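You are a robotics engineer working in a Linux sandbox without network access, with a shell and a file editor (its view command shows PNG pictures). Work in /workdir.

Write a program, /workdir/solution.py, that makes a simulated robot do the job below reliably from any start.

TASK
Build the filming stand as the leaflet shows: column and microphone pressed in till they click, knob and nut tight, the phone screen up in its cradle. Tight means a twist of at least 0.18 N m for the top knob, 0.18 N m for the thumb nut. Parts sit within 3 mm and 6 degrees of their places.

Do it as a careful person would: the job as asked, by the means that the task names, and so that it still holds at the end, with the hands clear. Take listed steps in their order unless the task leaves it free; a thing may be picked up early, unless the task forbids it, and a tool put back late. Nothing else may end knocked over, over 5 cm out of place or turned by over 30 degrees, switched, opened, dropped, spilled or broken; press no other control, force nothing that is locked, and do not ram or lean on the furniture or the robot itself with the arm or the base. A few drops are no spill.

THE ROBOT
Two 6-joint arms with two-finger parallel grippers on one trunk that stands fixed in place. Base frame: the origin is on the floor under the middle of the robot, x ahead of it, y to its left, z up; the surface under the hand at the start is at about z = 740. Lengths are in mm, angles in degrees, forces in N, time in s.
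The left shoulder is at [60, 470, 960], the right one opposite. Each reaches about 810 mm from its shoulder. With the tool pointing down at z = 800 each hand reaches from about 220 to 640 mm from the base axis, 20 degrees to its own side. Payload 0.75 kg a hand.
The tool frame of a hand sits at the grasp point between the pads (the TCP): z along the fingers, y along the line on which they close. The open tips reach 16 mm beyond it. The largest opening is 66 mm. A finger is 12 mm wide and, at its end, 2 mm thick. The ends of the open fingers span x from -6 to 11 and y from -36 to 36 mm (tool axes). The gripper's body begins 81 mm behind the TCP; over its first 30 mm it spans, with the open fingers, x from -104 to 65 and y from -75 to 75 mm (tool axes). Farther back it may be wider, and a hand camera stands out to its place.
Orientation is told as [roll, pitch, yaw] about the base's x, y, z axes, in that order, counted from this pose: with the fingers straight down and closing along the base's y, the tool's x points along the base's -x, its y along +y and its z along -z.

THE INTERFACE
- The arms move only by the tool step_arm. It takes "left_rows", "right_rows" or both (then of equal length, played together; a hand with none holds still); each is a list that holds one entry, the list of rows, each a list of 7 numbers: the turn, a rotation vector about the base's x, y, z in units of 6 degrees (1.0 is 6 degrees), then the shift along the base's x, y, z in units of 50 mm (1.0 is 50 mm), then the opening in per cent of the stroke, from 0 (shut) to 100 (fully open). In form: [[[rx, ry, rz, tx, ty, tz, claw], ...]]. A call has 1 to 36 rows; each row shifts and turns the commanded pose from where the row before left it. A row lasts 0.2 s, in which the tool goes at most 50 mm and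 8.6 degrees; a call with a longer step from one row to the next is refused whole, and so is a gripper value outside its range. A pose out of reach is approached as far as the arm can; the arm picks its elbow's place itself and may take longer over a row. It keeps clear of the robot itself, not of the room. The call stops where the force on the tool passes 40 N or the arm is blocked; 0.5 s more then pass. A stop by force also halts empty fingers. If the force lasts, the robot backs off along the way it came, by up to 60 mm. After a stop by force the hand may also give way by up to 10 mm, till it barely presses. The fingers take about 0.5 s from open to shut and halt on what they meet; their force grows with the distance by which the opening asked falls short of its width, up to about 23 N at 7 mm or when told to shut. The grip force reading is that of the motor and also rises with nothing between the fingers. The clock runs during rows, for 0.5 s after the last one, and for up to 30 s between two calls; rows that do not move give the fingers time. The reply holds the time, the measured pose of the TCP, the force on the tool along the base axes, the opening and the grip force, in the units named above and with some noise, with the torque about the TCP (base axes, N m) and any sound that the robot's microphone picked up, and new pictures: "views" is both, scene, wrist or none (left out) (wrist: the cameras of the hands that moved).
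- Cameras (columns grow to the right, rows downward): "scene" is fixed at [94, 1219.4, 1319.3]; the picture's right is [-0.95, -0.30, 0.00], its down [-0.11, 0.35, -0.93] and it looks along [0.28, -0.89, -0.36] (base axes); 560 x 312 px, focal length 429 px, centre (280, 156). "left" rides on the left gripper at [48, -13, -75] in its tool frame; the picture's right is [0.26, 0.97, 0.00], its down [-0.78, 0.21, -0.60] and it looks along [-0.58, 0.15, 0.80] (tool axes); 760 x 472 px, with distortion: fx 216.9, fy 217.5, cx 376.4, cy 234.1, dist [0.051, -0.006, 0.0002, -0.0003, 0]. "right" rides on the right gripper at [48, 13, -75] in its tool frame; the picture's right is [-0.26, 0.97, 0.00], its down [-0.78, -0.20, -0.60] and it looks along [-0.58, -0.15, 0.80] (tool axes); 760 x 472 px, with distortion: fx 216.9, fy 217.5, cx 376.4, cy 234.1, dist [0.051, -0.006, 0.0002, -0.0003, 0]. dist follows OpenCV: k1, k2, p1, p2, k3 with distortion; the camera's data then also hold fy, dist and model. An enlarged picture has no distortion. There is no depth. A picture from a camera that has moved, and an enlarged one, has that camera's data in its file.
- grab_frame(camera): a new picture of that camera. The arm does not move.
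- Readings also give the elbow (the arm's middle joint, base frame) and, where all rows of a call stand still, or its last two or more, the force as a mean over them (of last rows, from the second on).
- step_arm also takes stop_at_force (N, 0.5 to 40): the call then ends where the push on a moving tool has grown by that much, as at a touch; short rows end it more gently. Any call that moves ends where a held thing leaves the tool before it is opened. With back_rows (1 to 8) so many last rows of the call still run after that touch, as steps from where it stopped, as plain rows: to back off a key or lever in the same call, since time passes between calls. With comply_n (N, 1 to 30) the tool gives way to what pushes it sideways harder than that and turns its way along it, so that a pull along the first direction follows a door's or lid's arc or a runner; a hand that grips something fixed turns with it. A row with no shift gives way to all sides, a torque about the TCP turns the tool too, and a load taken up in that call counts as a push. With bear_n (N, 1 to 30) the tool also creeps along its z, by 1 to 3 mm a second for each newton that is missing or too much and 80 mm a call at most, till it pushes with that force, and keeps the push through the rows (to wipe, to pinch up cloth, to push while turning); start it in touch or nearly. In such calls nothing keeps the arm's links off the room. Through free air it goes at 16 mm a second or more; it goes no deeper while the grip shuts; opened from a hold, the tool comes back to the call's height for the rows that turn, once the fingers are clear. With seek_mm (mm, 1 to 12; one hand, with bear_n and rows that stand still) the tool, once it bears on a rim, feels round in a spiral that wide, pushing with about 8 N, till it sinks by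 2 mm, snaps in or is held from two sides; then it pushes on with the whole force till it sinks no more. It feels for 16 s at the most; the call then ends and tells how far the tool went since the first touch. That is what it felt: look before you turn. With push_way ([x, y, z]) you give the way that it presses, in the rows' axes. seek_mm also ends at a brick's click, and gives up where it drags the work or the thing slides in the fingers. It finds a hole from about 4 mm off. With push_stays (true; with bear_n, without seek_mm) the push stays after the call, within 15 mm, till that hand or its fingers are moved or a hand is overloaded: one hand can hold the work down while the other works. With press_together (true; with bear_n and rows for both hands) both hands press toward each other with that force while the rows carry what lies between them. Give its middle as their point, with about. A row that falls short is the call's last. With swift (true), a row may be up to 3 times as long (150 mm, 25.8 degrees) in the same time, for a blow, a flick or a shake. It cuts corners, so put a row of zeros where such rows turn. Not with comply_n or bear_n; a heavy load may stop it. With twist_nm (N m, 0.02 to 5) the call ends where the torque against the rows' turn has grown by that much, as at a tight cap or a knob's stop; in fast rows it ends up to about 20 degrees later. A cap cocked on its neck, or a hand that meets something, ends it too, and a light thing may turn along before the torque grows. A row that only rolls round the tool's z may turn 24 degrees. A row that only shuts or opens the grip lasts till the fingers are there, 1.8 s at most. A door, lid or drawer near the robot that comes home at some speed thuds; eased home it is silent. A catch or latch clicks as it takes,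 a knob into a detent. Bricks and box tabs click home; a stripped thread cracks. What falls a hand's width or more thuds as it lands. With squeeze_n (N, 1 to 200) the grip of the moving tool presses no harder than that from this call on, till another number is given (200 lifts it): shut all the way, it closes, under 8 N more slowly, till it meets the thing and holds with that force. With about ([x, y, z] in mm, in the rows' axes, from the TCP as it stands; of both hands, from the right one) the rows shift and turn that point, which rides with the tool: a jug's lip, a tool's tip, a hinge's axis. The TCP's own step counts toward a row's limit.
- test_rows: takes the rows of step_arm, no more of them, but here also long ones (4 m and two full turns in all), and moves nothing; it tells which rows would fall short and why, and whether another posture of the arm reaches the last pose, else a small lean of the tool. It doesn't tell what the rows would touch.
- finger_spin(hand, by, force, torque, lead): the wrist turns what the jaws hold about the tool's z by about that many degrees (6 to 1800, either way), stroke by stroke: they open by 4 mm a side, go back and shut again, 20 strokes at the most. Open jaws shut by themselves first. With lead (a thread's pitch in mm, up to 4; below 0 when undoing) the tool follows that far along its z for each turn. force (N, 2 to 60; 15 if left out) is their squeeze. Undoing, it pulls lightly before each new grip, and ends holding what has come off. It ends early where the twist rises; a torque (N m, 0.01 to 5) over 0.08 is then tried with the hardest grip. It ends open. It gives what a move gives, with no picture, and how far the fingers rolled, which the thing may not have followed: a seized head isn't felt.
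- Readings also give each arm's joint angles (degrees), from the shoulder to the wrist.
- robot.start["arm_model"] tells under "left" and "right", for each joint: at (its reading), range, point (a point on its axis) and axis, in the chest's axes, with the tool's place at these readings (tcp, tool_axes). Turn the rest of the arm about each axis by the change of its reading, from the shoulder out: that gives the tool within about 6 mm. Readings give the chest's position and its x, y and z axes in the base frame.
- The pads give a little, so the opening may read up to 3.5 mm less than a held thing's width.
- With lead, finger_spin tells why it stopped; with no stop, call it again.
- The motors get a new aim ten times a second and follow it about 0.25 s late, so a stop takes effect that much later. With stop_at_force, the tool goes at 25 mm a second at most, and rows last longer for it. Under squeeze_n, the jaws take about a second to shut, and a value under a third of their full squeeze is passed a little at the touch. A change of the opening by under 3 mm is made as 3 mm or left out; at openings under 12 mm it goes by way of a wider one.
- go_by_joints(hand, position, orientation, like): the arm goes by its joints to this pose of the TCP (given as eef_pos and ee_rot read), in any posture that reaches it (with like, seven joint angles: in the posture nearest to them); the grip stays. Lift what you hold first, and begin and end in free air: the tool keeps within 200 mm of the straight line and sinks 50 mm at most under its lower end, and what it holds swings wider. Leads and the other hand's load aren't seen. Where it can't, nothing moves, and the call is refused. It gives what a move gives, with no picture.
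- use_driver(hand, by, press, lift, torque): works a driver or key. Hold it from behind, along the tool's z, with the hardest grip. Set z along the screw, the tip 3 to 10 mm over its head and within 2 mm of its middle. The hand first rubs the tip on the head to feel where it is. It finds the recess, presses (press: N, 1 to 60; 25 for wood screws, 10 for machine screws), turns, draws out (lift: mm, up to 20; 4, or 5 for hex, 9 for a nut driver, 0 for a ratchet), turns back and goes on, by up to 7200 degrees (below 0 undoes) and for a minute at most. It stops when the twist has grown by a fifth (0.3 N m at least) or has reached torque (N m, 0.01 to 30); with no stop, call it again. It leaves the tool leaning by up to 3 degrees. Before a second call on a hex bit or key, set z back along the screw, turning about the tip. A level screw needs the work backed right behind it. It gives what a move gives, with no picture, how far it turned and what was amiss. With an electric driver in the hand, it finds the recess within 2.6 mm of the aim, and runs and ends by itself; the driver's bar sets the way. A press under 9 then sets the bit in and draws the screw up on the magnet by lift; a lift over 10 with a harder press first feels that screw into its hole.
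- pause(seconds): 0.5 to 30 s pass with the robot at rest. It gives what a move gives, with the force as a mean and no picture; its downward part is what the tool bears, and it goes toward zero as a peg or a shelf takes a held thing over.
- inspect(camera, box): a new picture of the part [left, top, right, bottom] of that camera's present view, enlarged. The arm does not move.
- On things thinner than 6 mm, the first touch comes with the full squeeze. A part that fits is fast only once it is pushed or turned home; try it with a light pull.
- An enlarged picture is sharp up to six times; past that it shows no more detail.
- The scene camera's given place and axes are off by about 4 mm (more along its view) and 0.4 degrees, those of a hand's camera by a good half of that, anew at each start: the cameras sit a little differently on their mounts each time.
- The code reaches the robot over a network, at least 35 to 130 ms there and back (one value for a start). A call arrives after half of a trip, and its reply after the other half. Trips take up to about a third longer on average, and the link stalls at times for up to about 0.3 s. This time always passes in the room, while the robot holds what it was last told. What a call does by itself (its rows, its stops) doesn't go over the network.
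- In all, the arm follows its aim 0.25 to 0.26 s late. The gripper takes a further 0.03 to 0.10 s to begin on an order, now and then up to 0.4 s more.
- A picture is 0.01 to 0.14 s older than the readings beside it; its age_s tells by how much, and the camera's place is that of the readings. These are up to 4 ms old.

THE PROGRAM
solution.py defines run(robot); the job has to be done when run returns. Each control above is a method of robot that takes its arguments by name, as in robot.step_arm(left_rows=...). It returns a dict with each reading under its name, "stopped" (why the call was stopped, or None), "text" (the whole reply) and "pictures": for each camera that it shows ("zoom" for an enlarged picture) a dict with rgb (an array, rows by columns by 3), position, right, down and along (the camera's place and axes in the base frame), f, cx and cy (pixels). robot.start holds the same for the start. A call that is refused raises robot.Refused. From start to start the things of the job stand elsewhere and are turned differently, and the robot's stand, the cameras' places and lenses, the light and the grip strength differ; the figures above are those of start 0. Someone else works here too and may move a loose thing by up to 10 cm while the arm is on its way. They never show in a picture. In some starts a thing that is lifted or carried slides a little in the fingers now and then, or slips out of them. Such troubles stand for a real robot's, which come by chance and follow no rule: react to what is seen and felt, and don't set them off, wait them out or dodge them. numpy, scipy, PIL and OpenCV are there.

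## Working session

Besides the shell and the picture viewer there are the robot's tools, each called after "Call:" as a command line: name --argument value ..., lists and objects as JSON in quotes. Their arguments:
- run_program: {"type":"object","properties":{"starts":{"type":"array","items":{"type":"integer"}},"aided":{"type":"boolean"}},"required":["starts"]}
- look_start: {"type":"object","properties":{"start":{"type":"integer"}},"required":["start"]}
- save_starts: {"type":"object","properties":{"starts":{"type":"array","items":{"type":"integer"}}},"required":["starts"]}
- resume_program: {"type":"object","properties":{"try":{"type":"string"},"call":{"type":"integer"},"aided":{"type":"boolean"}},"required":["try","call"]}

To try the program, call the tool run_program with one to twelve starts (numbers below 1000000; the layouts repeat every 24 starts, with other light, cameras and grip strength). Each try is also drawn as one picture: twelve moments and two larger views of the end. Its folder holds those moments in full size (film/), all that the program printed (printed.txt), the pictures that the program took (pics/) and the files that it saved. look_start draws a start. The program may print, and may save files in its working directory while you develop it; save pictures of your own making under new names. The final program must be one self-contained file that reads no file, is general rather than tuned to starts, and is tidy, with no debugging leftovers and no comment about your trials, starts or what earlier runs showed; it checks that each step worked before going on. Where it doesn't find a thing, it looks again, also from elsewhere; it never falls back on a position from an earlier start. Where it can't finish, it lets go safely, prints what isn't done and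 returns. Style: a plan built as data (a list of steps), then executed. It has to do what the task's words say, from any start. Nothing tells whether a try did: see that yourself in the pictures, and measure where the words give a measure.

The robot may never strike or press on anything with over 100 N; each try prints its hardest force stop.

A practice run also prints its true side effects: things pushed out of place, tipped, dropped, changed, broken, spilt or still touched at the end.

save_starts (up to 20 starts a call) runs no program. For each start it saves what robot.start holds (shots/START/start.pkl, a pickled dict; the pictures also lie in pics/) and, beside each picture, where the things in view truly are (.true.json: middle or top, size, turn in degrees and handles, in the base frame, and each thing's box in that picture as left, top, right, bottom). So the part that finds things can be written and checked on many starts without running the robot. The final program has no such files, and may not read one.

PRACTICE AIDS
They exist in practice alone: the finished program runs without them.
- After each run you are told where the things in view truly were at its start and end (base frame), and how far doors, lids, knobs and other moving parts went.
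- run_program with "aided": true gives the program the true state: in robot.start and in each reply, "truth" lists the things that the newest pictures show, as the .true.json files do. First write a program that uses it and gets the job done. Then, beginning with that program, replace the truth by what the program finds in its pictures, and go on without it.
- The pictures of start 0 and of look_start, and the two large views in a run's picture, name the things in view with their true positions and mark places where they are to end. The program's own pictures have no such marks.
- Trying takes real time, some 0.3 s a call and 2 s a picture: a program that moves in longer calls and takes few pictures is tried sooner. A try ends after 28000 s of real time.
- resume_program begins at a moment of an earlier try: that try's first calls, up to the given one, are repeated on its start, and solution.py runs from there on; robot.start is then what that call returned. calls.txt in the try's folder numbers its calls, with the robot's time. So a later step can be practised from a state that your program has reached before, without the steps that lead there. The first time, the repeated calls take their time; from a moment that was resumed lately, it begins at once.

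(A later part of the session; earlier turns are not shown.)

```bash
cd /workdir && cat src/e_arm.py src/g_room.py
```

```text
# ---------------------------------------------------------------------------
# One arm: its readings, its calibration, its camera and its soft joints
# ---------------------------------------------------------------------------
PINCH = np.array([3.6, 0.0, 11.0])


class Trouble(Exception):
    """Something did not go as planned; the step may be tried again."""


def camera_pose(picture):
    axes = np.array([picture["right"], picture["down"], picture["along"]]).T
    return pose(picture["position"], Rotation.from_matrix(axes).as_matrix())


def orientation(angles):
    return pose(R=Rotation.from_euler("xyz", angles, degrees=True).as_matrix()) @ DOWN


class Shot:
    """Pictures from one posture of an arm, with a camera of their own that stays when the arm goes on."""

    def __init__(self, arm, views):
        self.arm, self.q, self.views = arm, arm.q, views
        self.camera = Body("camera", None, arm.camera.world)
        blinders = [Body(body.name, body.shape, inv(self.camera.T) @ body.world, self.camera)
                    for body in arm.blinders + [arm.held] * bool(arm.held)]
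        for view in views:
            view.camera, view.blinders = self.camera, blinders

    @cached_property
    def open(self):
        """A mask of the first view at a quarter of its size: 1 where the robot doesn't hide the table."""
        view = self.views[0]
        uv = np.stack(np.meshgrid(*(np.arange(0, n, 4) for n in view.size)), -1)
        hidden = view.hidden(view.ground(uv.reshape(-1, 2)), []).reshape(uv.shape[:2])
        return cv2.erode(np.float32(~hidden), None)

    def sees(self, point, hiders):
        view = self.views[0]
        return view.inside(view.project(point), 8) and not view.hidden(point[None], hiders)[0]


class Lag:
    """How far the aims of soft joints must lie from where they are to be. It is learnt as the arm moves.

    Its terms: three weights that make the arm sag, then each joint's dead band, then what is left over."""
    STIFFNESS = np.radians([70, 300, 260, 58, 45, 12])

    def __init__(self):
        self.terms = np.array([16, 6, 2.1, 0.14, 0.72, 0.45, 0.2, 0.2, 0.1, 0, -0.1, 0.5, 0, -0.1, 0])
        self.doubt = np.diag([3, 1, 0.3, 0.05, 0.15, 0.12, 0.1, 0.1, 0.1, 0.1, 0.3, 0.5, 0.2, 0.2, 0.2]) ** 2

    def slopes(self, q, ways):
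        sag = -weighing(q) / self.STIFFNESS[:, None]
        each = np.eye(6) + 0 * sag[..., :1]
        return np.concatenate([sag, each * np.asarray(ways)[..., None], each], -1)

    def aim(self, q, ways=0):
        """The aims for these postures, reached with the joints going these ways (-1 to 1)."""
        return q + self.slopes(q, ways) @ self.terms

    def learn(self, aim, q, ways, gone):
        """Takes in where an aim has brought the arm in free air, so many degrees from where it was."""
        back, slopes = np.linalg.inv(jacobian(q)), self.slopes(q, ways)
        wander = 0.25 * back[:, :3]
        self.doubt[9:, 9:] += (wander @ wander.T + np.eye(6) * 0.05 ** 2) * min(0.05 + gone / 12, 3)
        slack = 0.07 + (1 - np.abs(ways)) * (self.terms[3:9] + 0.2)
        noise = back @ np.diag([0.7] * 3 + [0.1] * 3) ** 2 @ back.T + np.diag(slack ** 2)
        surprise, spread = aim - self.aim(q, ways), slopes @ self.doubt @ slopes.T + noise
        spread *= max(1, surprise @ np.linalg.solve(spread, surprise) / 30)
        gain = self.doubt @ slopes.T @ np.linalg.inv(spread)
        self.terms = self.terms + gain @ surprise
        self.terms[3:9] = self.terms[3:9].clip(0.03)
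        self.doubt -= gain @ slopes @ self.doubt

    def reload(self):
        """The hand has taken up or let go of something."""
        self.doubt[2, 2] += 0.5 ** 2


class Arm:
    STROKE = 66.0
    # Standard deviations of the calibration's unknowns: the shoulder's pose, the joints' zeros, the camera's mount
    DOUBT = np.array([25, 25, 4, 0.7, 0.7, 3, 1.5, 0.7, 0.7, 3, 1.5, 4, 2, 2, 2, 0.25, 0.25, 0.25])

    def __init__(self, robot, side, pair):
        self.robot, self.side, self.pair = robot, side, pair
        pair.append(self)
        self.sign = 1 if side == "right" else -1
        self.signs = np.array([self.sign, 1, 1, self.sign, 1, self.sign])
        model, chest = robot.start["arm_model"][side], np.array(robot.start["chest position"])
        self.shoulder = pose(chest + model["point"][1])
        tool = pose(chest + model["tcp"], Rotation.from_matrix(np.array(model["tool_axes"]).T).as_matrix())
        self.told_mount = inv(tool) @ camera_pose(robot.start["pictures"][side])
        self.lens = View(robot.start["pictures"][side], None)
        self.hand = Body("hand", palm_shape(self.sign))
        self.camera = Body("camera", None, self.told_mount, self.hand)
        self.fingers = [Body("finger", finger_shape(s), parent=self.hand) for s in (-1, 1)]
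        self.links = [Body("upper arm", UPPER_ARM_SHAPE), Body("forearm", FOREARM_SHAPE)]
        self.told_root, self.errors, self.fixes = self.shoulder, np.zeros(18), []
        self.root, self.trim = self.shoulder, np.eye(4)
        self.held, self.hold, self.clicks, self.lag = None, None, 0, Lag()
        self.read(robot.start)
        self.aim, self.opening = self.q.copy(), self.width

    @property
    def other(self):
        return next(arm for arm in self.pair if arm is not self)

    @property
    def bodies(self):
        return [self.hand, *self.fingers, *self.links] + [self.held] * bool(self.held)

    @property
    def blinders(self):
        """The robot's bodies that may hide something from this arm's camera."""
        return self.fingers + self.other.bodies

    # Readings and calibration

    def read(self, reply):
        self.width, self.force = reply[self.side + "_width"], np.array(reply[self.side + "_contact_force"])
        self.moment = np.array(reply[self.side + "_moment"])
        self.q = np.delete(reply[self.side + "_joint angles"], 2) * self.signs
        self.refine(shifted(orientation(reply[self.side + "_ee_rot"]), reply[self.side + "_eef_pos"]), 0.1)

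    def refine(self, tool, turn_noise):
        """Sharpens the joint readings by a reading of the tool's pose and moves the arm's bodies there."""
        J, weights = jacobian(self.q), 1 / np.array([0.07] * 3 + [turn_noise] * 3) ** 2
        miss = gap(self.shoulder @ tool_pose(self.q), tool)
        self.q = self.q + np.linalg.solve(J.T @ (J * weights[:, None]) + np.eye(6) / 0.2 ** 2, J.T @ (weights * miss))
        self.update()

    def update(self):
        chain = self.frames(self.q)
        self.links[0].T, self.links[1].T, self.hand.T = chain[1], chain[2], chain[-1]
        for finger, s in zip(self.fingers, (-1, 1)):
            finger.T = pose(Y * s * self.width / 2)

    def frames(self, q):
        *joints, tool = frames(np.asarray(q) + self.errors[6:12])
        return [self.root @ T for T in joints + [tool @ self.trim]]

    def joints(self, T):
        """The readings at which the tool truly is at T."""
        return joints_for(inv(self.root) @ T @ inv(self.trim)) - self.errors[6:12]

    def movers(self, q, opening, load=None):
        """The arm's shapes with their poses in these postures; load is a shape with its pose in the hand."""
        chain = self.frames(np.atleast_2d(q))
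        parts = [(self.hand.shape, np.eye(4))] + ([load] if load else [])
        parts += [(finger.shape, pose(Y * s * opening / 2)) for finger, s in zip(self.fingers, (-1, 1))]
        return [(shape, chain[-1] @ T) for shape, T in parts] + [(FOREARM_SHAPE, chain[2])]

    @property
    def load(self):
        return self.held and (self.held.shape, self.held.T)

    def camera_at(self, q, errors):
        return nudged(self.told_root, errors[:6]) @ tool_pose(q + errors[6:12]) @ nudged(self.told_mount, errors[12:])

    def camera_slopes(self, q):
        here = self.camera_at(q, self.errors)
        return np.stack([gap(here, self.camera_at(q, self.errors + 0.01 * step)) * 100 for step in np.eye(18)], -1)

    def calibrate(self):
        """Finds the errors that explain where the camera was seen to be: fixes of readings, pose and covariance."""
        for _ in range(4):
            H = np.diag(1 / self.DOUBT ** 2)
            g = -H @ self.errors
            if self.fixes:
                q, seen, spread = map(np.array, zip(*self.fixes))
                weights = np.linalg.inv(spread + np.diag([0.3] * 3 + [0.08] * 3) ** 2)
                slopes, miss = self.camera_slopes(q), gap(self.camera_at(q, self.errors), seen)
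                weights /= 1 + np.einsum("ni,nij,nj->n", miss, weights, miss)[:, None, None] / 100 * (_ > 1)
                H = H + np.einsum("nia,nij,njb->ab", slopes, weights, slopes)
                g = g + np.einsum("nia,nij,nj->a", slopes, weights, miss)
            self.errors = self.errors + np.linalg.solve(H, g)
        self.root, self.camera.T = nudged(self.told_root, self.errors[:6]), nudged(self.told_mount, self.errors[12:])
        self.trim = np.eye(4)
        self.update()

    def keep_trim(self):
        """Takes the hand's pose, as a fit has left it, for true till the next long move."""
        self.trim = self.trim @ inv(self.frames(self.q)[-1]) @ self.hand.T

    # Pictures

    def picture(self, points=None):
        """The camera's whole view, or an enlarged one of these points."""
        if points is None:
            picture = self.robot.grab_frame(camera=self.side)["pictures"][self.side]
        else:
            size = self.lens.size
            uv = self.lens.pixels(apply(inv(self.camera.world), points)).clip(0, size)
            half = size / 2 * np.clip((np.ptp(uv, axis=0) / size).max() + 0.03, 1 / 6, 0.95)
            middle = ((uv.min(0) + uv.max(0)) / 2).clip(half, size - half)
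            box = [int(v) for v in (*(middle - half), *(middle + half))]
            picture = self.robot.inspect(camera=self.side, box=box)["pictures"]["zoom"]
        self.refine(camera_pose(picture) @ inv(self.told_mount), 0.02)
        view = View(picture, self.camera)
        view.blinders = self.blinders
        return view

    # Motion

    def call(self, method, **arguments):
        try:
            reply = getattr(self.robot, method)(**arguments)
        except self.robot.Refused as refusal:
            raise Trouble(f"the {self.side} arm refused a move ({refusal})") from refusal
        for arm in self.pair:
            arm.read(reply)
        self.clicks += len(re.findall("snap|click", "".join(re.findall("heard:.*", reply["text"]))))
        return reply

    def sync(self):
        """In free air: gives the arm an aim that is known exactly, a little over where it is."""
        aim = self.lag.aim(self.q) - (0, 3, 0, 0, 0, 0)
        T = self.shoulder @ tool_pose(aim)
        angles = Rotation.from_matrix((T @ DOWN)[:3, :3]).as_euler("xyz", degrees=True)
        with suppress(Trouble):
            reply = self.call("go_by_joints", hand=self.side, position=T[:3, 3].tolist(), orientation=angles.tolist(),
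                              like=np.insert(aim * self.signs, 2, 0).tolist())
            self.aim = self.q.copy() if reply["stopped"] else aim

    def send(self, aims):
        """Plays these joint aims, a row each."""
        poses = tool_pose(np.vstack([self.aim, aims]))
        rows, claw = [], min(100 * self.opening / self.STROKE, 100)
        for step in gap(poses[:-1], poses[1:]):
            n = int(max(norm(step[:3]) / 48, norm(step[3:]) / 8.3)) + 1
            rows += [[*(step[3:] / 6 / n).tolist(), *(step[:3] / 50 / n).tolist(), float(claw)]] * n
        for start in range(0, len(rows), 36):
            reply = self.call("step_arm", **{self.side + "_rows": [rows[start:start + 36]]})
            if reply["stopped"]:
                self.aim = self.q.copy()
                raise Trouble(f"the {self.side} arm was stopped ({reply['stopped']})")
        self.aim = np.array(aims[-1])

    def follow(self, path, free=True):
        """Goes through these postures, a row each. In free air the lag is learnt."""
        start = self.q
        if leeway(path).min() < min(leeway(start), 0) - 4:
            raise Trouble(f"the {self.side} arm can't reach that far")
        ways = np.clip(np.diff(np.vstack([start, path]), axis=0) / 0.04, -1, 1)
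        aims = self.lag.aim(path, ways)
        self.send(np.vstack([aims, aims[-1]]))
        if free:
            self.lag.learn(self.aim, self.q, ways[-1], norm((self.q - start) * (1, 1, 1, 0.5, 0.5, 0.2)))

    def glide(self, goal, pace, free=True):
        """Goes straight to a pose, at so many millimetres a row."""
        step = gap(self.hand.T, goal)
        count = int(max(norm(step[:3]) / pace, norm(step[3:]) / 5)) + 1
        self.follow(self.joints(between(self.hand.T, goal, count)), free)

    def settle(self, goal, tolerance, tries, way=Z):
        """Comes to a pose afresh from that way till the tool lies within the tolerance across it; returns the miss."""
        q = self.joints(goal)
        run_up, least = self.joints(shifted(goal, 6 * way)) - q, np.array([0.15, 0.35, 0.4, 0.35, 0.35, 0.3])
        outward = np.where(way @ self.root[:3, :3] @ jacobian(q)[:3] < 0, -1, 1)
        run_up = np.where(np.abs(run_up) < least, outward * least, run_up)
        for _ in range(tries):
            self.follow(q + np.outer((1, 1, 0.5, 0), run_up))
            miss = apply(self.hand.T, PINCH) - apply(goal, PINCH)
            note("  try", miss, self.q - q, np.sign(run_up), q.round())
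            if norm(np.cross(miss, way)) < tolerance and abs(miss @ way) < 1.6:
                break
        return miss

    def push(self, q, force):
        """How far beyond a posture the aim must lie for the fingertips to exert this force."""
        J, R = jacobian(q + self.errors[6:12]), self.root[:3, :3]
        torque = np.cross(self.hand.T[:3, :3] @ PINCH / 1000, force)
        return (np.degrees(J[:3].T @ (force @ R)) / 1000 + J[3:].T @ (torque @ R)) / Lag.STIFFNESS

    def bear_down(self, start, force):
        """Presses down where the tool touched at the pose start, stirring a little; returns how far it had sunk."""
        sunk = (apply(start, PINCH) - apply(self.hand.T, PINCH))[2]
        q = self.joints(shifted(start, -sunk * Z))
        if leeway(q) < -8:
            raise Trouble(f"the {self.side} arm can't reach that far")
        aim = self.lag.aim(q, np.sign(self.push(q, -Z)))
        self.send([aim + self.push(q, push) for push in (*circle(2, -force, n=4), -force * Z)])
        return sunk

    def relax(self):
        """Stays where it is and presses no more."""
        self.send(np.linspace(self.aim, self.lag.aim(self.q), 4)[1:])

    def stroke(self, axis, start, angle, opening):
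        """Turns what the fingers hold clockwise about the z of a frame, opens them and goes back to the pose start.

        Returns the torque that the turn met at its end."""
        tools = axis @ spin(2, np.linspace(0, -angle, int(angle / 6) + 2)) @ inv(axis) @ start
        self.follow(self.joints(shifted(tools[1:], -2 * Z)), free=False)
        lever = (self.hand.place - axis[:3, 3]) @ self.root[:3, :3] / 1000
        torque = (self.moment + np.cross(lever, self.force))[2]
        note("stroke", torque, self.moment, self.force, gap(tools[-1], self.hand.T).round(1), self.other.force, truth(self))
        self.grip(opening)
        self.follow(self.joints(tools[-2::-1]))
        return torque

    def grip(self, opening):
        self.opening = opening
        self.send([self.aim])
# ---------------------------------------------------------------------------
# The room: what stands where, and ways through it
# ---------------------------------------------------------------------------
BACK_OFF, LIFT = 45.0, 40.0


def cheapest(costs, surcharge, slack=0.0, most=None):
    """The index of the least cost plus surcharge(index), which is dear to reckon; None if all are infinite.

    One that is within slack of the least will do, and so will the best of the most likely ones."""
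    least, choice = np.inf, None
    for i in np.argsort(costs)[:most]:
        if not costs[i] + slack < least:
            break
        total = costs[i] + surcharge(i)
        if total < least:
            least, choice = total, i
    return choice


def crowding(room, least, ample, price):
    """The cost of so little room: nothing where it is ample, the price at the least, infinite below that."""
    return np.where(room >= least, price * ((ample - np.minimum(room, ample)) / (ample - least)) ** 2, np.inf)


def strain(q):
    """The cost of a posture: infinite out of reach, and rising near the joints' limits."""
    room = np.minimum(q - JOINT_LOW, JOINT_HIGH - q) / (10, 10, 14, 40, 16, 25)
    return np.where(leeway(q) > 0, 20 * (np.maximum(1 - room, 0) ** 2).sum(-1), np.inf)


def travel_length(a, b):
    """About how many millimetres the hand's parts go from one posture to another."""
    return np.linalg.norm((a - b) * (8, 8, 7, 4, 4, 3), axis=-1)


class Room:
    # Ways out of a tight place: so far up, toward the shoulder and back along the tool
    LIFTS = ((0, 0, 0), (40, 0, 0), (10, 0, 50), (90, 20, 0), (70, 20, 70), (160, 60, 0), (140, 40, 90), (250, 130, 0),
             (320, 240, 0))

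    def __init__(self, arms):
        self.arms = arms
        self.table, self.wall = Body("table", TABLE_SHAPE), Body("wall", WALL_SHAPE)
        self.stand = Body("stand", STAND_SHAPE)
        self.things, self.built, self.shunned = [Body("unseen", UNSEEN_SHAPE)], [], []

    def locate_stand(self):
        right, left = sorted(self.arms, key=lambda arm: -arm.sign)
        across = left.root[:3, 3] - right.root[:3, 3]
        T = spin(2, np.degrees(np.arctan2(-across[0], across[1])))
        self.stand.T = shifted(T, right.root[:3, 3] - apply(T, right.shoulder[:3, 3]))

    @property
    def standing(self):
        return [body for body in self.things if all(body is not arm.held for arm in self.arms)]

    def obstacles(self, but=None):
        return [self.table, self.wall, self.stand] + [body for body in self.standing if body is not but]

    def loose(self, kind):
        return [body for body in self.things if body.name == kind and body not in self.built]

    def seat(self, step):
        """A step's host, and the pose in which its part is to sit."""
        host = next(body for body in self.built if body.name == step.host)
        return host, host.world @ pose(step.seat)

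    def lift_for(self, part, least=LIFT):
        """How far a part has to rise to be free of what it sits in or on."""
        lifts = least + np.arange(0, 200, 10)
        free = clearance([(part.shape, shifted(part.world, np.outer(lifts, Z)))], self.obstacles(part), 7) > 6
        return lifts[free.argmax()]

    def raised(self, arm, q, height, pull, back):
        """The posture with the tool drawn back, higher and nearer to the shoulder, or nearer still if it must be."""
        T = arm.frames(q)[-1] @ pose(-back * Z)
        inward = unit((arm.root[:3, 3] - T[:3, 3]) * (1, 1, 0))
        options = arm.joints(shifted(T, height * Z + np.outer(pull + np.arange(0, 300, 10), inward)))
        options = options[options[:, 2] > min(q[2], JOINT_LOW[2] + 6) - 1]
        if height == 0 or not len(options):
            return q
        lifted = np.clip(options[0], JOINT_LOW, JOINT_HIGH)
        if np.abs(lifted - q)[[3, 5]].max() > 60:
            lifted[3:] = q[3:]
        return lifted

    def route(self, arm, goal, opening):
        """Postures from the arm's own to the goal, lifted at either end as far as need be, and the room in each."""
        obstacles = self.obstacles() + arm.other.bodies
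        ends = [[self.raised(arm, q, *lift) for lift in self.LIFTS] for q in (arm.q, goal)]
        routes = [np.array([arm.q, a, b, goal]) for a in ends[0] for b in ends[1]]
        known = {}

        def leg(a, b):
            key = (a.tobytes(), b.tobytes())
            if key not in known:
                path = np.linspace(a, b, int(travel_length(a, b) / 22) + 2)
                known[key] = path, clearance(arm.movers(path, opening, arm.load), obstacles, 30)
            return known[key]

        least = min(8, leg(arm.q, arm.q)[1][0], leg(goal, goal)[1][0]) - 1.5

        def danger(i):
            total = 0
            for a, b in zip(routes[i], routes[i][1:]):
                room = leg(a, b)[1][1:]
                if room.min() < least:
                    return np.inf
                total += 0.25 * ((30 - room) ** 2).sum()
            return total

        choice = cheapest([travel_length(r[1:], r[:-1]).sum() for r in routes], danger)
        if choice is None:
            raise Trouble(f"there is no free way for the {arm.side} arm")
        legs = [leg(a, b) for a, b in zip(routes[choice], routes[choice][1:])]
        return np.vstack([path for path, _ in legs]), np.concatenate([room for _, room in legs])

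    def travel(self, arm, goal, opening=Arm.STROKE):
        """Takes the arm to a posture: swiftly where there is room, slowly near things and at both ends."""
        if leeway(goal) < -4:
            raise Trouble(f"the {arm.side} arm can't reach that far")
        opening, arm.trim = 0 if arm.held else opening, np.eye(4)
        path, room = self.route(arm, goal, arm.width if arm.held else max(opening, arm.width))
        lengths = travel_length(path[1:], path[:-1]) + 1e-3
        gone = np.concatenate([[0], np.cumsum(lengths)])
        pace = np.minimum(np.interp(room, (8, 30), (16, 55)), 16 + 0.4 * np.minimum(gone, gone[-1] - gone))
        clock = np.concatenate([[0], np.cumsum(lengths / np.minimum(pace[1:], pace[:-1]))])
        ticks = np.linspace(0, clock[-1], int(clock[-1]) + 2)[1:]
        arm.opening = opening
        arm.follow(np.stack([np.interp(ticks, clock, joint) for joint in path.T], 1))

    def vantage(self, arm, points, hiders, keep_off=(), across=None, ranges=(170, 230, 300, 380)):
        """A posture in which the arm's camera sees the points well, from across that direction if one is given.

        keep_off: shapes with their poses, which the arm must leave room for."""
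        middle, mount = points.mean(0), arm.camera.T
        turns = aimed(*np.meshgrid(np.arange(0, 360, 15), np.arange(-15, 76, 15))).reshape(-1, 4, 4)
        turns = np.vstack([turns, turns @ spin(2, 180)])
        marks = [apply(mount, unit((0, -rise, 1)) * distance) for rise in (0.3, 0.65) for distance in ranges]
        q = np.vstack([arm.q] + [arm.joints(shifted(turns, middle - apply(turns, mark))) for mark in marks])
        q = q[leeway(q) > 0]
        cameras = arm.frames(q)[-1] @ mount
        sights, local = middle - cameras[:, :3, 3], apply(inv(cameras), middle)
        distances, slant = np.linalg.norm(sights, axis=1), unit(sights)
        costs = strain(q) + np.abs(distances - ranges[0]) / 7 + np.minimum(travel_length(q, arm.q) / 50, 12)
        costs += np.where(unit(local) @ unit((0, -0.45, 1)) > 0.93, 0, np.inf) + 10 * (np.abs(q - arm.q).max(1) > 0)
        if across is None:
            costs += 80 * (1 + slant[:, 2])
        else:
            costs += 50 * (unit(slant[:, :2]) @ across[:2]) ** 2 + 60 * (slant[:, 2] + 0.55) ** 2
        obstacles = self.obstacles() + arm.other.bodies
        others = [Body("", shape, T) for shape, poses in keep_off for T in poses]

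        def surcharge(i):
            unseen = hidden_from(cameras[i, :3, 3], points, hiders + arm.other.bodies).mean()
            movers = arm.movers(q[i], Arm.STROKE)
            cost = 150 * unseen + crowding(clearance(movers, obstacles, 35), 15, 35, 30)[0]
            return cost + crowding(clearance(movers, others, 50), 25, 50, 30)[0] if np.isfinite(cost) else cost

        i = cheapest(costs, surcharge, 8, 500)
        return None if i is None else q[i]
```

```bash
cd /workdir && cat src/i_grasp.py src/j_scout.py
```

```text
# ---------------------------------------------------------------------------
# Choosing how to hold a part
# ---------------------------------------------------------------------------
# Where a part may be pinched: the point, the line of closing, the part's width there, and a cost
BITES = {
    "column": [((0, 0, z), X, 20.1, abs(z - 95) / 3) for z in (78, 95, 112)],
    "microphone": [((0, 0, 56), X, 22.6, 0), ((0, 0, 32), X, 13.7, 6)],
    "short spacer": [((0, 0, z), X, 29.6, abs(z - 30) / 3) for z in (18, 30, 43)],
    "long spacer": [((0, 0, z), X, 29.6, abs(z - 38) / 4) for z in (22, 38, 52, 64)],
    "yoke": [((0, y, 9), X, 34, abs(y) / 2.5) for y in (0, -20, 20, -40, 40, -58, 58)]
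    + [((-25, y, 9), Y, 41.8, 90) for y in (-96, 96)],
    "boom": [((x, 0, 9), Y, 31.6, abs(x + 5) / 2.5) for x in (-60, -40, -20, 0, 20)],
    "washer": [((0, 0, z), X, 30, 5 * (z - 6.5)) for z in (6.5, 7.5, 8.5)],
    "weight": [((0, 0, z), X, 42, 4 * (z - 7)) for z in (7, 9, 11)],
    "knob": [((0, 0, z), X, 31.4, 2 * (z - 10)) for z in (10, 14)],
    "nut": [((0, 0, z), X, 25.5, 3 * (z - 10)) for z in (10, 13)],
    "lamp": [((0, 0, 38.5), X, 34, 0)],
    "cradle": [((0, y, z), X, 57.4, abs(y) / 2 + 4 * (z - 6)) for y in (0, -14, 14) for z in (6, 8)],
    "phone": [((0, y, z), X, 55.2, abs(y) / 2 + 4 * (z - 6.5)) for y in (0, -14, 14) for z in (6.5, 8.5)],
}
# Where a built part may be pressed down (at a width of 0: with the tips of the shut fingers), and the tool's leans
LEANS = np.union1d(np.arange(-175, 180, 10), [0])
PRESSES = {
    "column": ([((0, 0, 46), X, 20.1, 0)], LEANS[LEANS >= 0]),
    "microphone": ([((0, 6, 85), X, 0, 0)], np.arange(60, 81, 5)),
    "base": ([((x, y, 22), axis, 0, np.hypot(x + 15, y) / 6) for x in (-58, -22) for y in (-55, -20, 20, 55)
              for axis in circle(1, 0, n=18)], np.arange(15, 76, 15)),
}
# Where on a built part another may be set down for a while, and how large that may be
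LEDGES = {
    "base": ([(x, y, 11.7) for x in (-58, -30, 0) for y in (-55, -25, 0, 25, 55)], 130),
    "yoke": ([(0, y, 15.6) for y in (-96, -55, 55, 96)], 25),
    "boom": ([(x, 0, 15.6) for x in (-48,)], 25),
}
HAND_HULL = np.vstack([palm_shape(1).hull, palm_shape(-1).hull, finger_shape(1).hull, finger_shape(-1).hull])


def lowest_of_hand(tools):
    return (tools[..., 2, :3] @ HAND_HULL.T).min(-1) + tools[..., 2, 3]


class Grasps:
    """Grasps of a kind of part: the tool's poses in the part's frame, in all its symmetries, the widths and costs."""

    def __init__(self, kind, poses, widths, costs):
        self.turned = spin(2, np.arange(0, 360, KINDS[kind][1] or 10)) @ poses[:, None]
        self.widths, self.costs = np.array(widths), np.array(costs)


@cache
def grasps_of(kind, pressing=False):
    leans = {0: np.arange(0, 180, 5), 90: np.arange(0, 180, 10)}.get(KINDS[kind][1], LEANS)
    bites, leans = PRESSES[kind] if pressing else (BITES[kind], leans)
    tools = (spin(1, -leans)[:, None] @ DOWN @ spin(2, [0, 180])).reshape(-1, 4, 4) @ pose(-PINCH)
    poses = np.vstack([pose(point) @ spin(2, np.degrees(np.arctan2(*axis[:2]))) @ tools for point, axis, _, _ in bites])
    widths, costs = (np.repeat([bite[i] for bite in bites], len(tools)) for i in (2, 3))
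    part = [Body(kind, SHAPES[kind], pose(z * Z)) for z in (-2, 2)]
    fingers = [(finger_shape(s), poses @ shifted(np.eye(4), np.outer(widths / 2 * s, Y))) for s in (-1, 1)]
    free = (clearance([(palm_shape(s), poses) for s in (-1, 1)], part, 3) > 0) & (clearance(fingers, part, 1) > -0.8)
    return Grasps(kind, poses[free], widths[free], costs[free])


@dataclass(eq=False)
class Hold:
    """One way of holding a part at one place: the tool's pose in the part's frame, and how it comes and goes."""
    arm: Arm
    part: Body
    grasp: np.ndarray
    width: float
    opening: float
    way: np.ndarray
    postures: np.ndarray
    drop: float
    cost: float


class Holds:
    """The ways in which an arm can hold a part at a pose, carry it so high from there, and let go of it.

    drop: how far over the pose the part is let go; twist: how far the hand must be able to turn it there;
    keep_off: more bodies to keep clear of."""

    def __init__(self, room, arm, part, P, height, drop=0.0, twist=0.0, grasps=None, keep_off=()):
        self.arm, self.grasps, self.drop, self.known = arm, grasps or grasps_of(part.name), drop, {}
        self.part, self.obstacles = Body(part.name, part.shape, P), room.obstacles(part) + list(keep_off)
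        self.firm = [b for b in self.obstacles if b is room.table or b in room.built or b.name.endswith("rest")]
        self.tools = shifted(P, drop * Z) @ self.grasps.turned
        moves = [pose(Z * rise) for rise in np.linspace(0, height - drop, int((height - drop) / 30) + 2)]
        self.turns = int(np.ceil(twist / 9))
        moves = list(P @ spin(2, np.linspace(-twist, 0, self.turns, endpoint=False)) @ inv(P)) + moves
        self.q = arm.joints(np.array(moves)[:, None, None] @ self.tools)
        smooth = np.abs(np.diff(self.q, axis=0)).max((0, 3)) < 45
        above = lowest_of_hand(self.tools) > ground_at(P[:3, 3]) - 7
        self.bounds = np.where(smooth & above, strain(self.q).max(0) + 20 * (drop > 0), np.inf)
        for failed in room.shunned:
            alike = self.tools[..., :3, 2] @ (failed.part.T @ failed.grasp)[:3, 2] > 0.93
            self.bounds += 40 * alike * (failed.arm is arm)

    def danger(self, q, opening):
        """The cost of what the arm comes near in these postures. Fingers may all but touch what is firm."""
        palm, *fingers, forearm = self.arm.movers(q, opening)
        loose = [body for body in self.obstacles if body not in self.firm]
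        room = np.minimum(clearance([palm, forearm], self.obstacles, 12), clearance(fingers, loose, 12))
        return crowding(room, 1, 12, 60) + crowding(clearance(fingers, self.firm, 4), 0.6, 4, 15)

    def best(self, g):
        """The best hold with this grasp, or None."""
        if g not in self.known:
            holds, costs = {}, self.bounds[g].copy()
            able = np.isfinite(costs)
            if able.any():
                costs[able] += self.danger(self.q[0, g, able], self.grasps.widths[g])

            def surcharge(s):
                holds[s] = self.hold(g, s)
                return holds[s].cost - costs[s] if holds[s] else np.inf

            self.known[g] = holds.get(cheapest(costs, surcharge, 12))
        return self.known[g]

    def hold(self, g, s):
        arm, tool, width, q = self.arm, self.tools[g, s], self.grasps.widths[g], self.q[:, g, s]
        cost = self.bounds[g, s] + self.danger(q, width).max()
        back, up = -tool[:3, 2], Z - tool[:3, 1] * tool[2, 1]
        ways = ((unit(up + back), 0), (unit(up), 1), (back, 2)) if np.isfinite(cost) else ()
        options = [(way, min(width + spare, Arm.STROKE), price + extra)
                   for way, price in ways for spare, extra in ((20, 0), (10, 10))]
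        paths = [arm.joints(shifted(tool, np.outer((0, 7, 15, 28, BACK_OFF), way))) for way, _, _ in options]
        bounds, dangers = [option[2] + strain(path).max() / 2 for option, path in zip(options, paths)], {}

        def surcharge(i):
            path, opening = np.vstack([q[:self.turns], paths[i]]), options[i][1]
            room = clearance(arm.movers(path, opening), [self.part], 12)
            dangers[i] = np.inf if room.min() < 1 else self.danger(path, opening).max() + 2 * (12 - room[-1])
            return dangers[i]

        i = cheapest(bounds, surcharge, 12)
        if i is None:
            return None
        return Hold(arm, self.part, self.grasps.turned[g, s], width, options[i][1], options[i][0],
                    np.vstack([q, paths[i]]), self.drop, cost + bounds[i] + dangers[i])

    @cached_property
    def costs(self):
        """For each grasp, the cost of its best hold."""
        holds = [self.best(g) for g in range(len(self.bounds))]
        return self.grasps.costs + [hold.cost if hold else np.inf for hold in holds]


class Held:
    """The one way in which an arm holds what it has in its hand."""

    def __init__(self, arm):
        self.arm, self.bounds, self.costs = arm, np.zeros((1, 1)), np.zeros(1)
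        self.grasps = Grasps(arm.held.name, inv(arm.held.T)[None], [arm.width + 0.8], [0])

    def best(self, _):
        return Hold(self.arm, self.arm.held, inv(self.arm.held.T), self.arm.width, 0, Z, self.arm.q[None], 0, 0)


def best_carry(*places):
    """The cost of the cheapest grasp that holds at all of these places, and its holds."""
    grasps = places[0].grasps
    bounds = grasps.costs + sum(place.bounds.min(1) for place in places)

    def total(g):
        if any(place.best(g) is None for place in places):
            return np.inf
        return grasps.costs[g] + sum(place.best(g).cost for place in places)

    g = cheapest(bounds, lambda g: total(g) - bounds[g], 25)
    return (np.inf, None) if g is None else (total(g), [place.best(g) for place in places])


def spots_for(room, part):
    """Poses in which the part could be set down for a while, and for each whether it lies on a ledge."""
    shape, (_, period, rests) = part.shape, KINDS[part.name]
    rest = resting(part.name, rests[0])
    yaws = np.arange(0, period, 15) if period and rests[0] == (0, 0) else np.arange(0, 360, 360 if rests[0] == (0, 0) else 20)
    grid = np.stack(np.meshgrid(np.arange(-150, 121, 30), np.arange(-600, 601, 40), [0]), -1).reshape(-1, 3)
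    beyond = (np.abs(grid[:, :2]) - MAT_HALF).max(1)
    places = list(grid[beyond < -max(14, shape.radius / 3)])
    places += list(grid[(beyond > shape.radius + 5) & (grid[:, 0] > shape.radius - 190)] + Z * TABLE_LEVEL)
    on_ground = len(places)
    for body in room.built:
        points, most = LEDGES.get(body.name, ([], 0))
        places += [apply(body.world, point) for point in points if shape.radius < most]
    spots = shifted(spin(2, yaws) @ rest, np.array(places)[:, None])
    ledge = np.repeat(np.arange(len(places)) >= on_ground, len(yaws))
    spots = spots.reshape(-1, 4, 4)
    free = clearance([(shape, shifted(spots, 14 * Z))], room.obstacles(part), 13) > 12
    return spots[free], ledge[free]


def best_detour(part, picks, seats, now, then):
    """The cost of the cheapest way to a seat with a new grip at a spot between, and the holds of its first leg.

    now and then: the room as it is, and as it will be for the second leg."""
    spots, ledge = spots_for(then, part)
    free = clearance([(part.shape, shifted(spots, 14 * Z))], now.obstacles(part), 13) > 12
    spots, ledge = spots[free & (~ledge | (now is then))], ledge[free & (~ledge | (now is then))]
    rest = resting(part.name, KINDS[part.name][2][0])

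    def bounds(holds):
        result = np.full(len(spots), np.inf)
        for g in np.flatnonzero(np.isfinite(holds.costs)):
            turned = holds.grasps.turned[g, ::1 + holds.grasps.turned.shape[1] // 13]
            for chosen, tools in ((ledge, turned), (~ledge, turned[lowest_of_hand(rest @ turned) > 0])):
                if chosen.any() and len(tools):
                    costs = holds.costs[g] + strain(holds.arm.joints(spots[chosen, None] @ tools)).min(1)
                    result[chosen] = np.minimum(result[chosen], costs)
        return result

    first, second = (np.array([bounds(holds) for holds in ends] or [0 * ledge]) for ends in (picks, seats))
    neighbours = [body for body in {*now.obstacles(part), *then.obstacles(part)} if body.name not in ("table", "base")]
    room = clearance([(part.shape, spots)], neighbours, 70)
    extra = np.where(ledge, 30, 0.4 * (70 - room)) + np.linalg.norm(spots[:, :3, 3] - part.place, axis=1) / 40
    costs, legs = first.min(0) + second.min(0) + extra, {}

    def surcharge(i):
        total = extra[i]
        for ends, bound, room in ((seats, second, then), (picks, first, now))[not seats:]:
            end = ends[bound[:, i].argmin()]
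            cost, legs[i] = best_carry(end, Holds(room, end.arm, part, spots[i], LIFT, grasps=end.grasps))
            total += cost
            if legs[i] is None:
                break
        legs[i] = total, legs[i]
        return total - costs[i]

    i = cheapest(costs, surcharge, 70, 150)
    return (np.inf, None) if i is None else legs[i]
# ---------------------------------------------------------------------------
# Looking
# ---------------------------------------------------------------------------
PARKED = np.array([-8.0, -20.0, 105.0, 0.0, 90.0, 0.0])
# Where the right hand looks over its half of the table from: x, y, azimuth and tilt (the left one's are mirrored),
# and how these change from one round of looking to the next
LOOKOUTS = [(-120, -260, 0, 12), (-20, -400, 75, 15), (30, -300, 140, 0), (-40, -140, -70, 5), (-150, -150, 35, 25)]
DETOURS = [(0, 0, 0, 0), (30, -90, -35, 5), (-50, 70, 40, 10)]
HAND_DOUBT, SEAT_DOUBT = (1.5, 1.5, 1.5, 0.25, 0.25, 0.25), (0.3, 0.3, 0.5, 0.4, 0.4, 0.8)
BASE_DOUBT, GRIP_DOUBT = (1.5, 1.5, 0.1, 0.03, 0.03, 0.6), (2, 0.6, 2, 1.5, 3, 1.5)
GOOD_FIT, FAIR_FIT = 0.68, 0.52


class Scout:
    """Keeps the room's picture of the world true."""

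    def __init__(self, robot, room):
        self.robot, self.room, self.seats = robot, room, {}

    def park(self, arm):
        if np.abs(arm.q - PARKED).max() > 3:
            self.room.travel(arm, PARKED)

    def shoot(self, arm):
        whole = arm.picture()
        return Shot(arm, [whole, arm.picture(whole.ground(np.array([(190, 10), (570, 250)])))])

    def sweep(self, arm, detour):
        """Shots of the arm's half of the table from all its lookouts."""
        shots = []
        for x, y, azimuth, tilt in np.add(LOOKOUTS, detour):
            T = shifted(aimed(azimuth * arm.sign, tilt), (x, y * arm.sign, 280))
            inward = unit((arm.root[:3, 3] - T[:3, 3]) * (1, 1, 0))
            q = arm.joints(shifted(T, np.outer(np.arange(0, 300, 10), inward)))
            q[:, 4:] = q[:, 4:].clip(JOINT_LOW[4:] + 5, JOINT_HIGH[4:] - 5)
            movers = arm.movers(np.nan_to_num(q), Arm.STROKE, arm.load)
            room = clearance(movers, self.room.obstacles() + arm.other.bodies, 30)
            costs = strain(q) + np.arange(len(q)) + crowding(room, 15, 30, 5)
            if np.isfinite(costs.min()):
                with suppress(Trouble):
                    self.room.travel(arm, q[costs.argmin()])
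                    shots.append(self.shoot(arm))
        self.park(arm)
        return shots

    def survey(self):
        """Finds the mat, calibrates the arms on it and finds the things."""
        room, mat = self.room, mat_in(self.robot.start["pictures"]["scene"])
        for arm in room.arms:
            arm.sync()
        if mat is None:
            raise Trouble("the mat is nowhere to be seen")
        for arm in room.arms:
            arm.told_root = inv(mat) @ arm.shoulder
            arm.calibrate()
        room.locate_stand()
        shots = []
        for arm in room.arms:
            for detour in DETOURS:
                own = self.sweep(arm, detour)
                if calibrate_on_mat(arm, own) >= 3:
                    break
            else:
                raise Trouble(f"the {arm.side} camera doesn't show the mat clearly")
            shots += own
        room.locate_stand()
        self.take_stock(shots)

    def take_stock(self, shots=()):
        """Finds the base and all loose things afresh, looking from elsewhere as long as one is missing."""
        room, shots = self.room, list(shots)
        for detour in DETOURS:
            if any(detour) or not shots:
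                shots += [shot for arm in room.arms for shot in self.sweep(arm, detour)]
            if not self.seek(shots):
                break
        if not room.built:
            raise Trouble("the base is nowhere to be seen")

    def seek(self, shots):
        """Finds the things in these shots; returns how many are missing."""
        room, missing = self.room, 0
        search = Search(shots, [])
        things = [Body("leaflet", SHAPES["leaflet"], search.leaflet())]
        base = search.find("base", [body.T for body in room.built[:1]])
        if base is None:
            return len(KINDS)
        room.built = room.built or [base]
        room.built[0].T = pose(base.place * (1, 1, 0), spin(2, yaw_of(base.T)))
        things += room.built
        search, held = Search(shots, things), [arm.held for arm in room.arms if arm.held]
        for kind in KINDS:
            wanted = max(1, sum(step.part == kind and step.action == "fit" for step in PLAN))
            for _ in range(wanted - sum(body.name == kind for body in things + held)):
                body = search.find(kind, [body.world for body in room.loose(kind) if body not in held])
                things += [body] * bool(body)
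                missing += not body
        room.things = things + held
        return missing

    def match(self, views, part, doubt, starts):
        """Fits a part to the views from each of these poses till one fits well; returns whether it was found."""
        before, rated = part.T, []
        for part.T in starts:
            score = fit(views, [part], {part: doubt}, self.room.things, (5, 3, 1.5, 1))[part]
            rated.append((merit_of(score), part.T))
            if rated[-1][0] > GOOD_FIT:
                break
        merit, T = max(rated, key=lambda entry: entry[0])
        part.T = T if merit > FAIR_FIT else before
        return merit > FAIR_FIT

    def look_at(self, arm, part):
        """Measures a standing part afresh; returns whether it is still about where it was."""
        view = arm.picture(apply(part.world, part.shape.hull * 1.15))
        starts = [part.T, *shifted(part.T, circle(7, 0, n=6))]
        return self.match([view], part, (3, 3, 1, 1, 1, 3), starts)

    def look_at_load(self, arm):
        """Measures how a part lies in the fingers, where it may have slid or swung; returns whether it was found."""
        part = arm.held
        view = arm.picture(apply(part.world, part.shape.hull * 1.15))
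        slides = [(0, 0, 0), *(circle(7, 0, n=6)[:, [0, 2, 1]]), *(circle(14, 0, n=8)[:, [0, 2, 1]])]
        slips = [(slide, 0) for slide in slides] + [(0, angle * side) for angle in range(10, 91, 10) for side in (-1, 1)]
        starts = [pose(PINCH + slide, spin(1, angle)) @ pose(-PINCH) @ part.T for slide, angle in slips]
        return self.match([view], part, GRIP_DOUBT, starts)

    def study(self, arms, host, mouth, span, radii=(3, 1.5, 0.8)):
        """Measures, by the cameras of these arms, how the built and the held parts lie around the mouth."""
        room, base = self.room, self.room.built[0]
        held = [arm.held for arm in arms if arm.held]
        points = mouth + span * np.vstack([circle(1, -0.5, n=8), circle(1, 1, n=8)])
        views = [arm.picture(points) for arm in arms] + [arm.picture() for arm in arms if len(arms) == 1]
        near = [body for body in room.built
                if body.shape.distance(apply(inv(body.world), mouth[None]), 200)[0] < 2 * span]
        free = {base: BASE_DOUBT, **{arm.hand: HAND_DOUBT for arm in arms}, **{part: GRIP_DOUBT for part in held}}
        free.update({body: SEAT_DOUBT for body in host.chain() + near if body is not base})
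        scores = fit(views, held + near, free, room.things, radii, self.seats)
        for arm in arms:
            arm.keep_trim()
        return {body: merit_of(score) for body, score in scores.items()}

    def gauge(self, step, part, arms):
        """Measures how a part that was let go lies to its seat, first by these arms' cameras, then from elsewhere.

        Returns the step from the seat to the part, or None if the part isn't there."""
        room, seat = self.room, pose(step.seat)
        for arm in [None] * bool(arms) + room.arms:
            if arm:
                hiders = [body for body in room.standing if body is not part]
                shown = apply(part.world, part.shape.skin[part.shape.skin[:, 2] > part.shape.middle[2]])
                q, arms = room.vantage(arm, shown[thinned(len(shown), 30)], hiders), [arm]
                if q is None:
                    continue
                room.travel(arm, q)
            part.T = self.seats[part]
            merits = self.study(arms, part, apply(part.world, part.shape.middle), step.span, (5, 3, 1.5, 0.8))
            if merits[part] > GOOD_FIT:
                return gap(seat, part.T)
            heights = np.arange(0, step.clear + 4, 4)
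            points = apply(part.parent.world @ shifted(seat, np.outer(heights, Z)), part.shape.hull).reshape(-1, 3)
            starts = [part.T, *shifted(seat, np.outer(heights, Z))]
            if self.match([arm.picture(points) for arm in arms], part, (2, 2, 3, 4, 4, 4), starts):
                return gap(seat, part.T)
        return None
```

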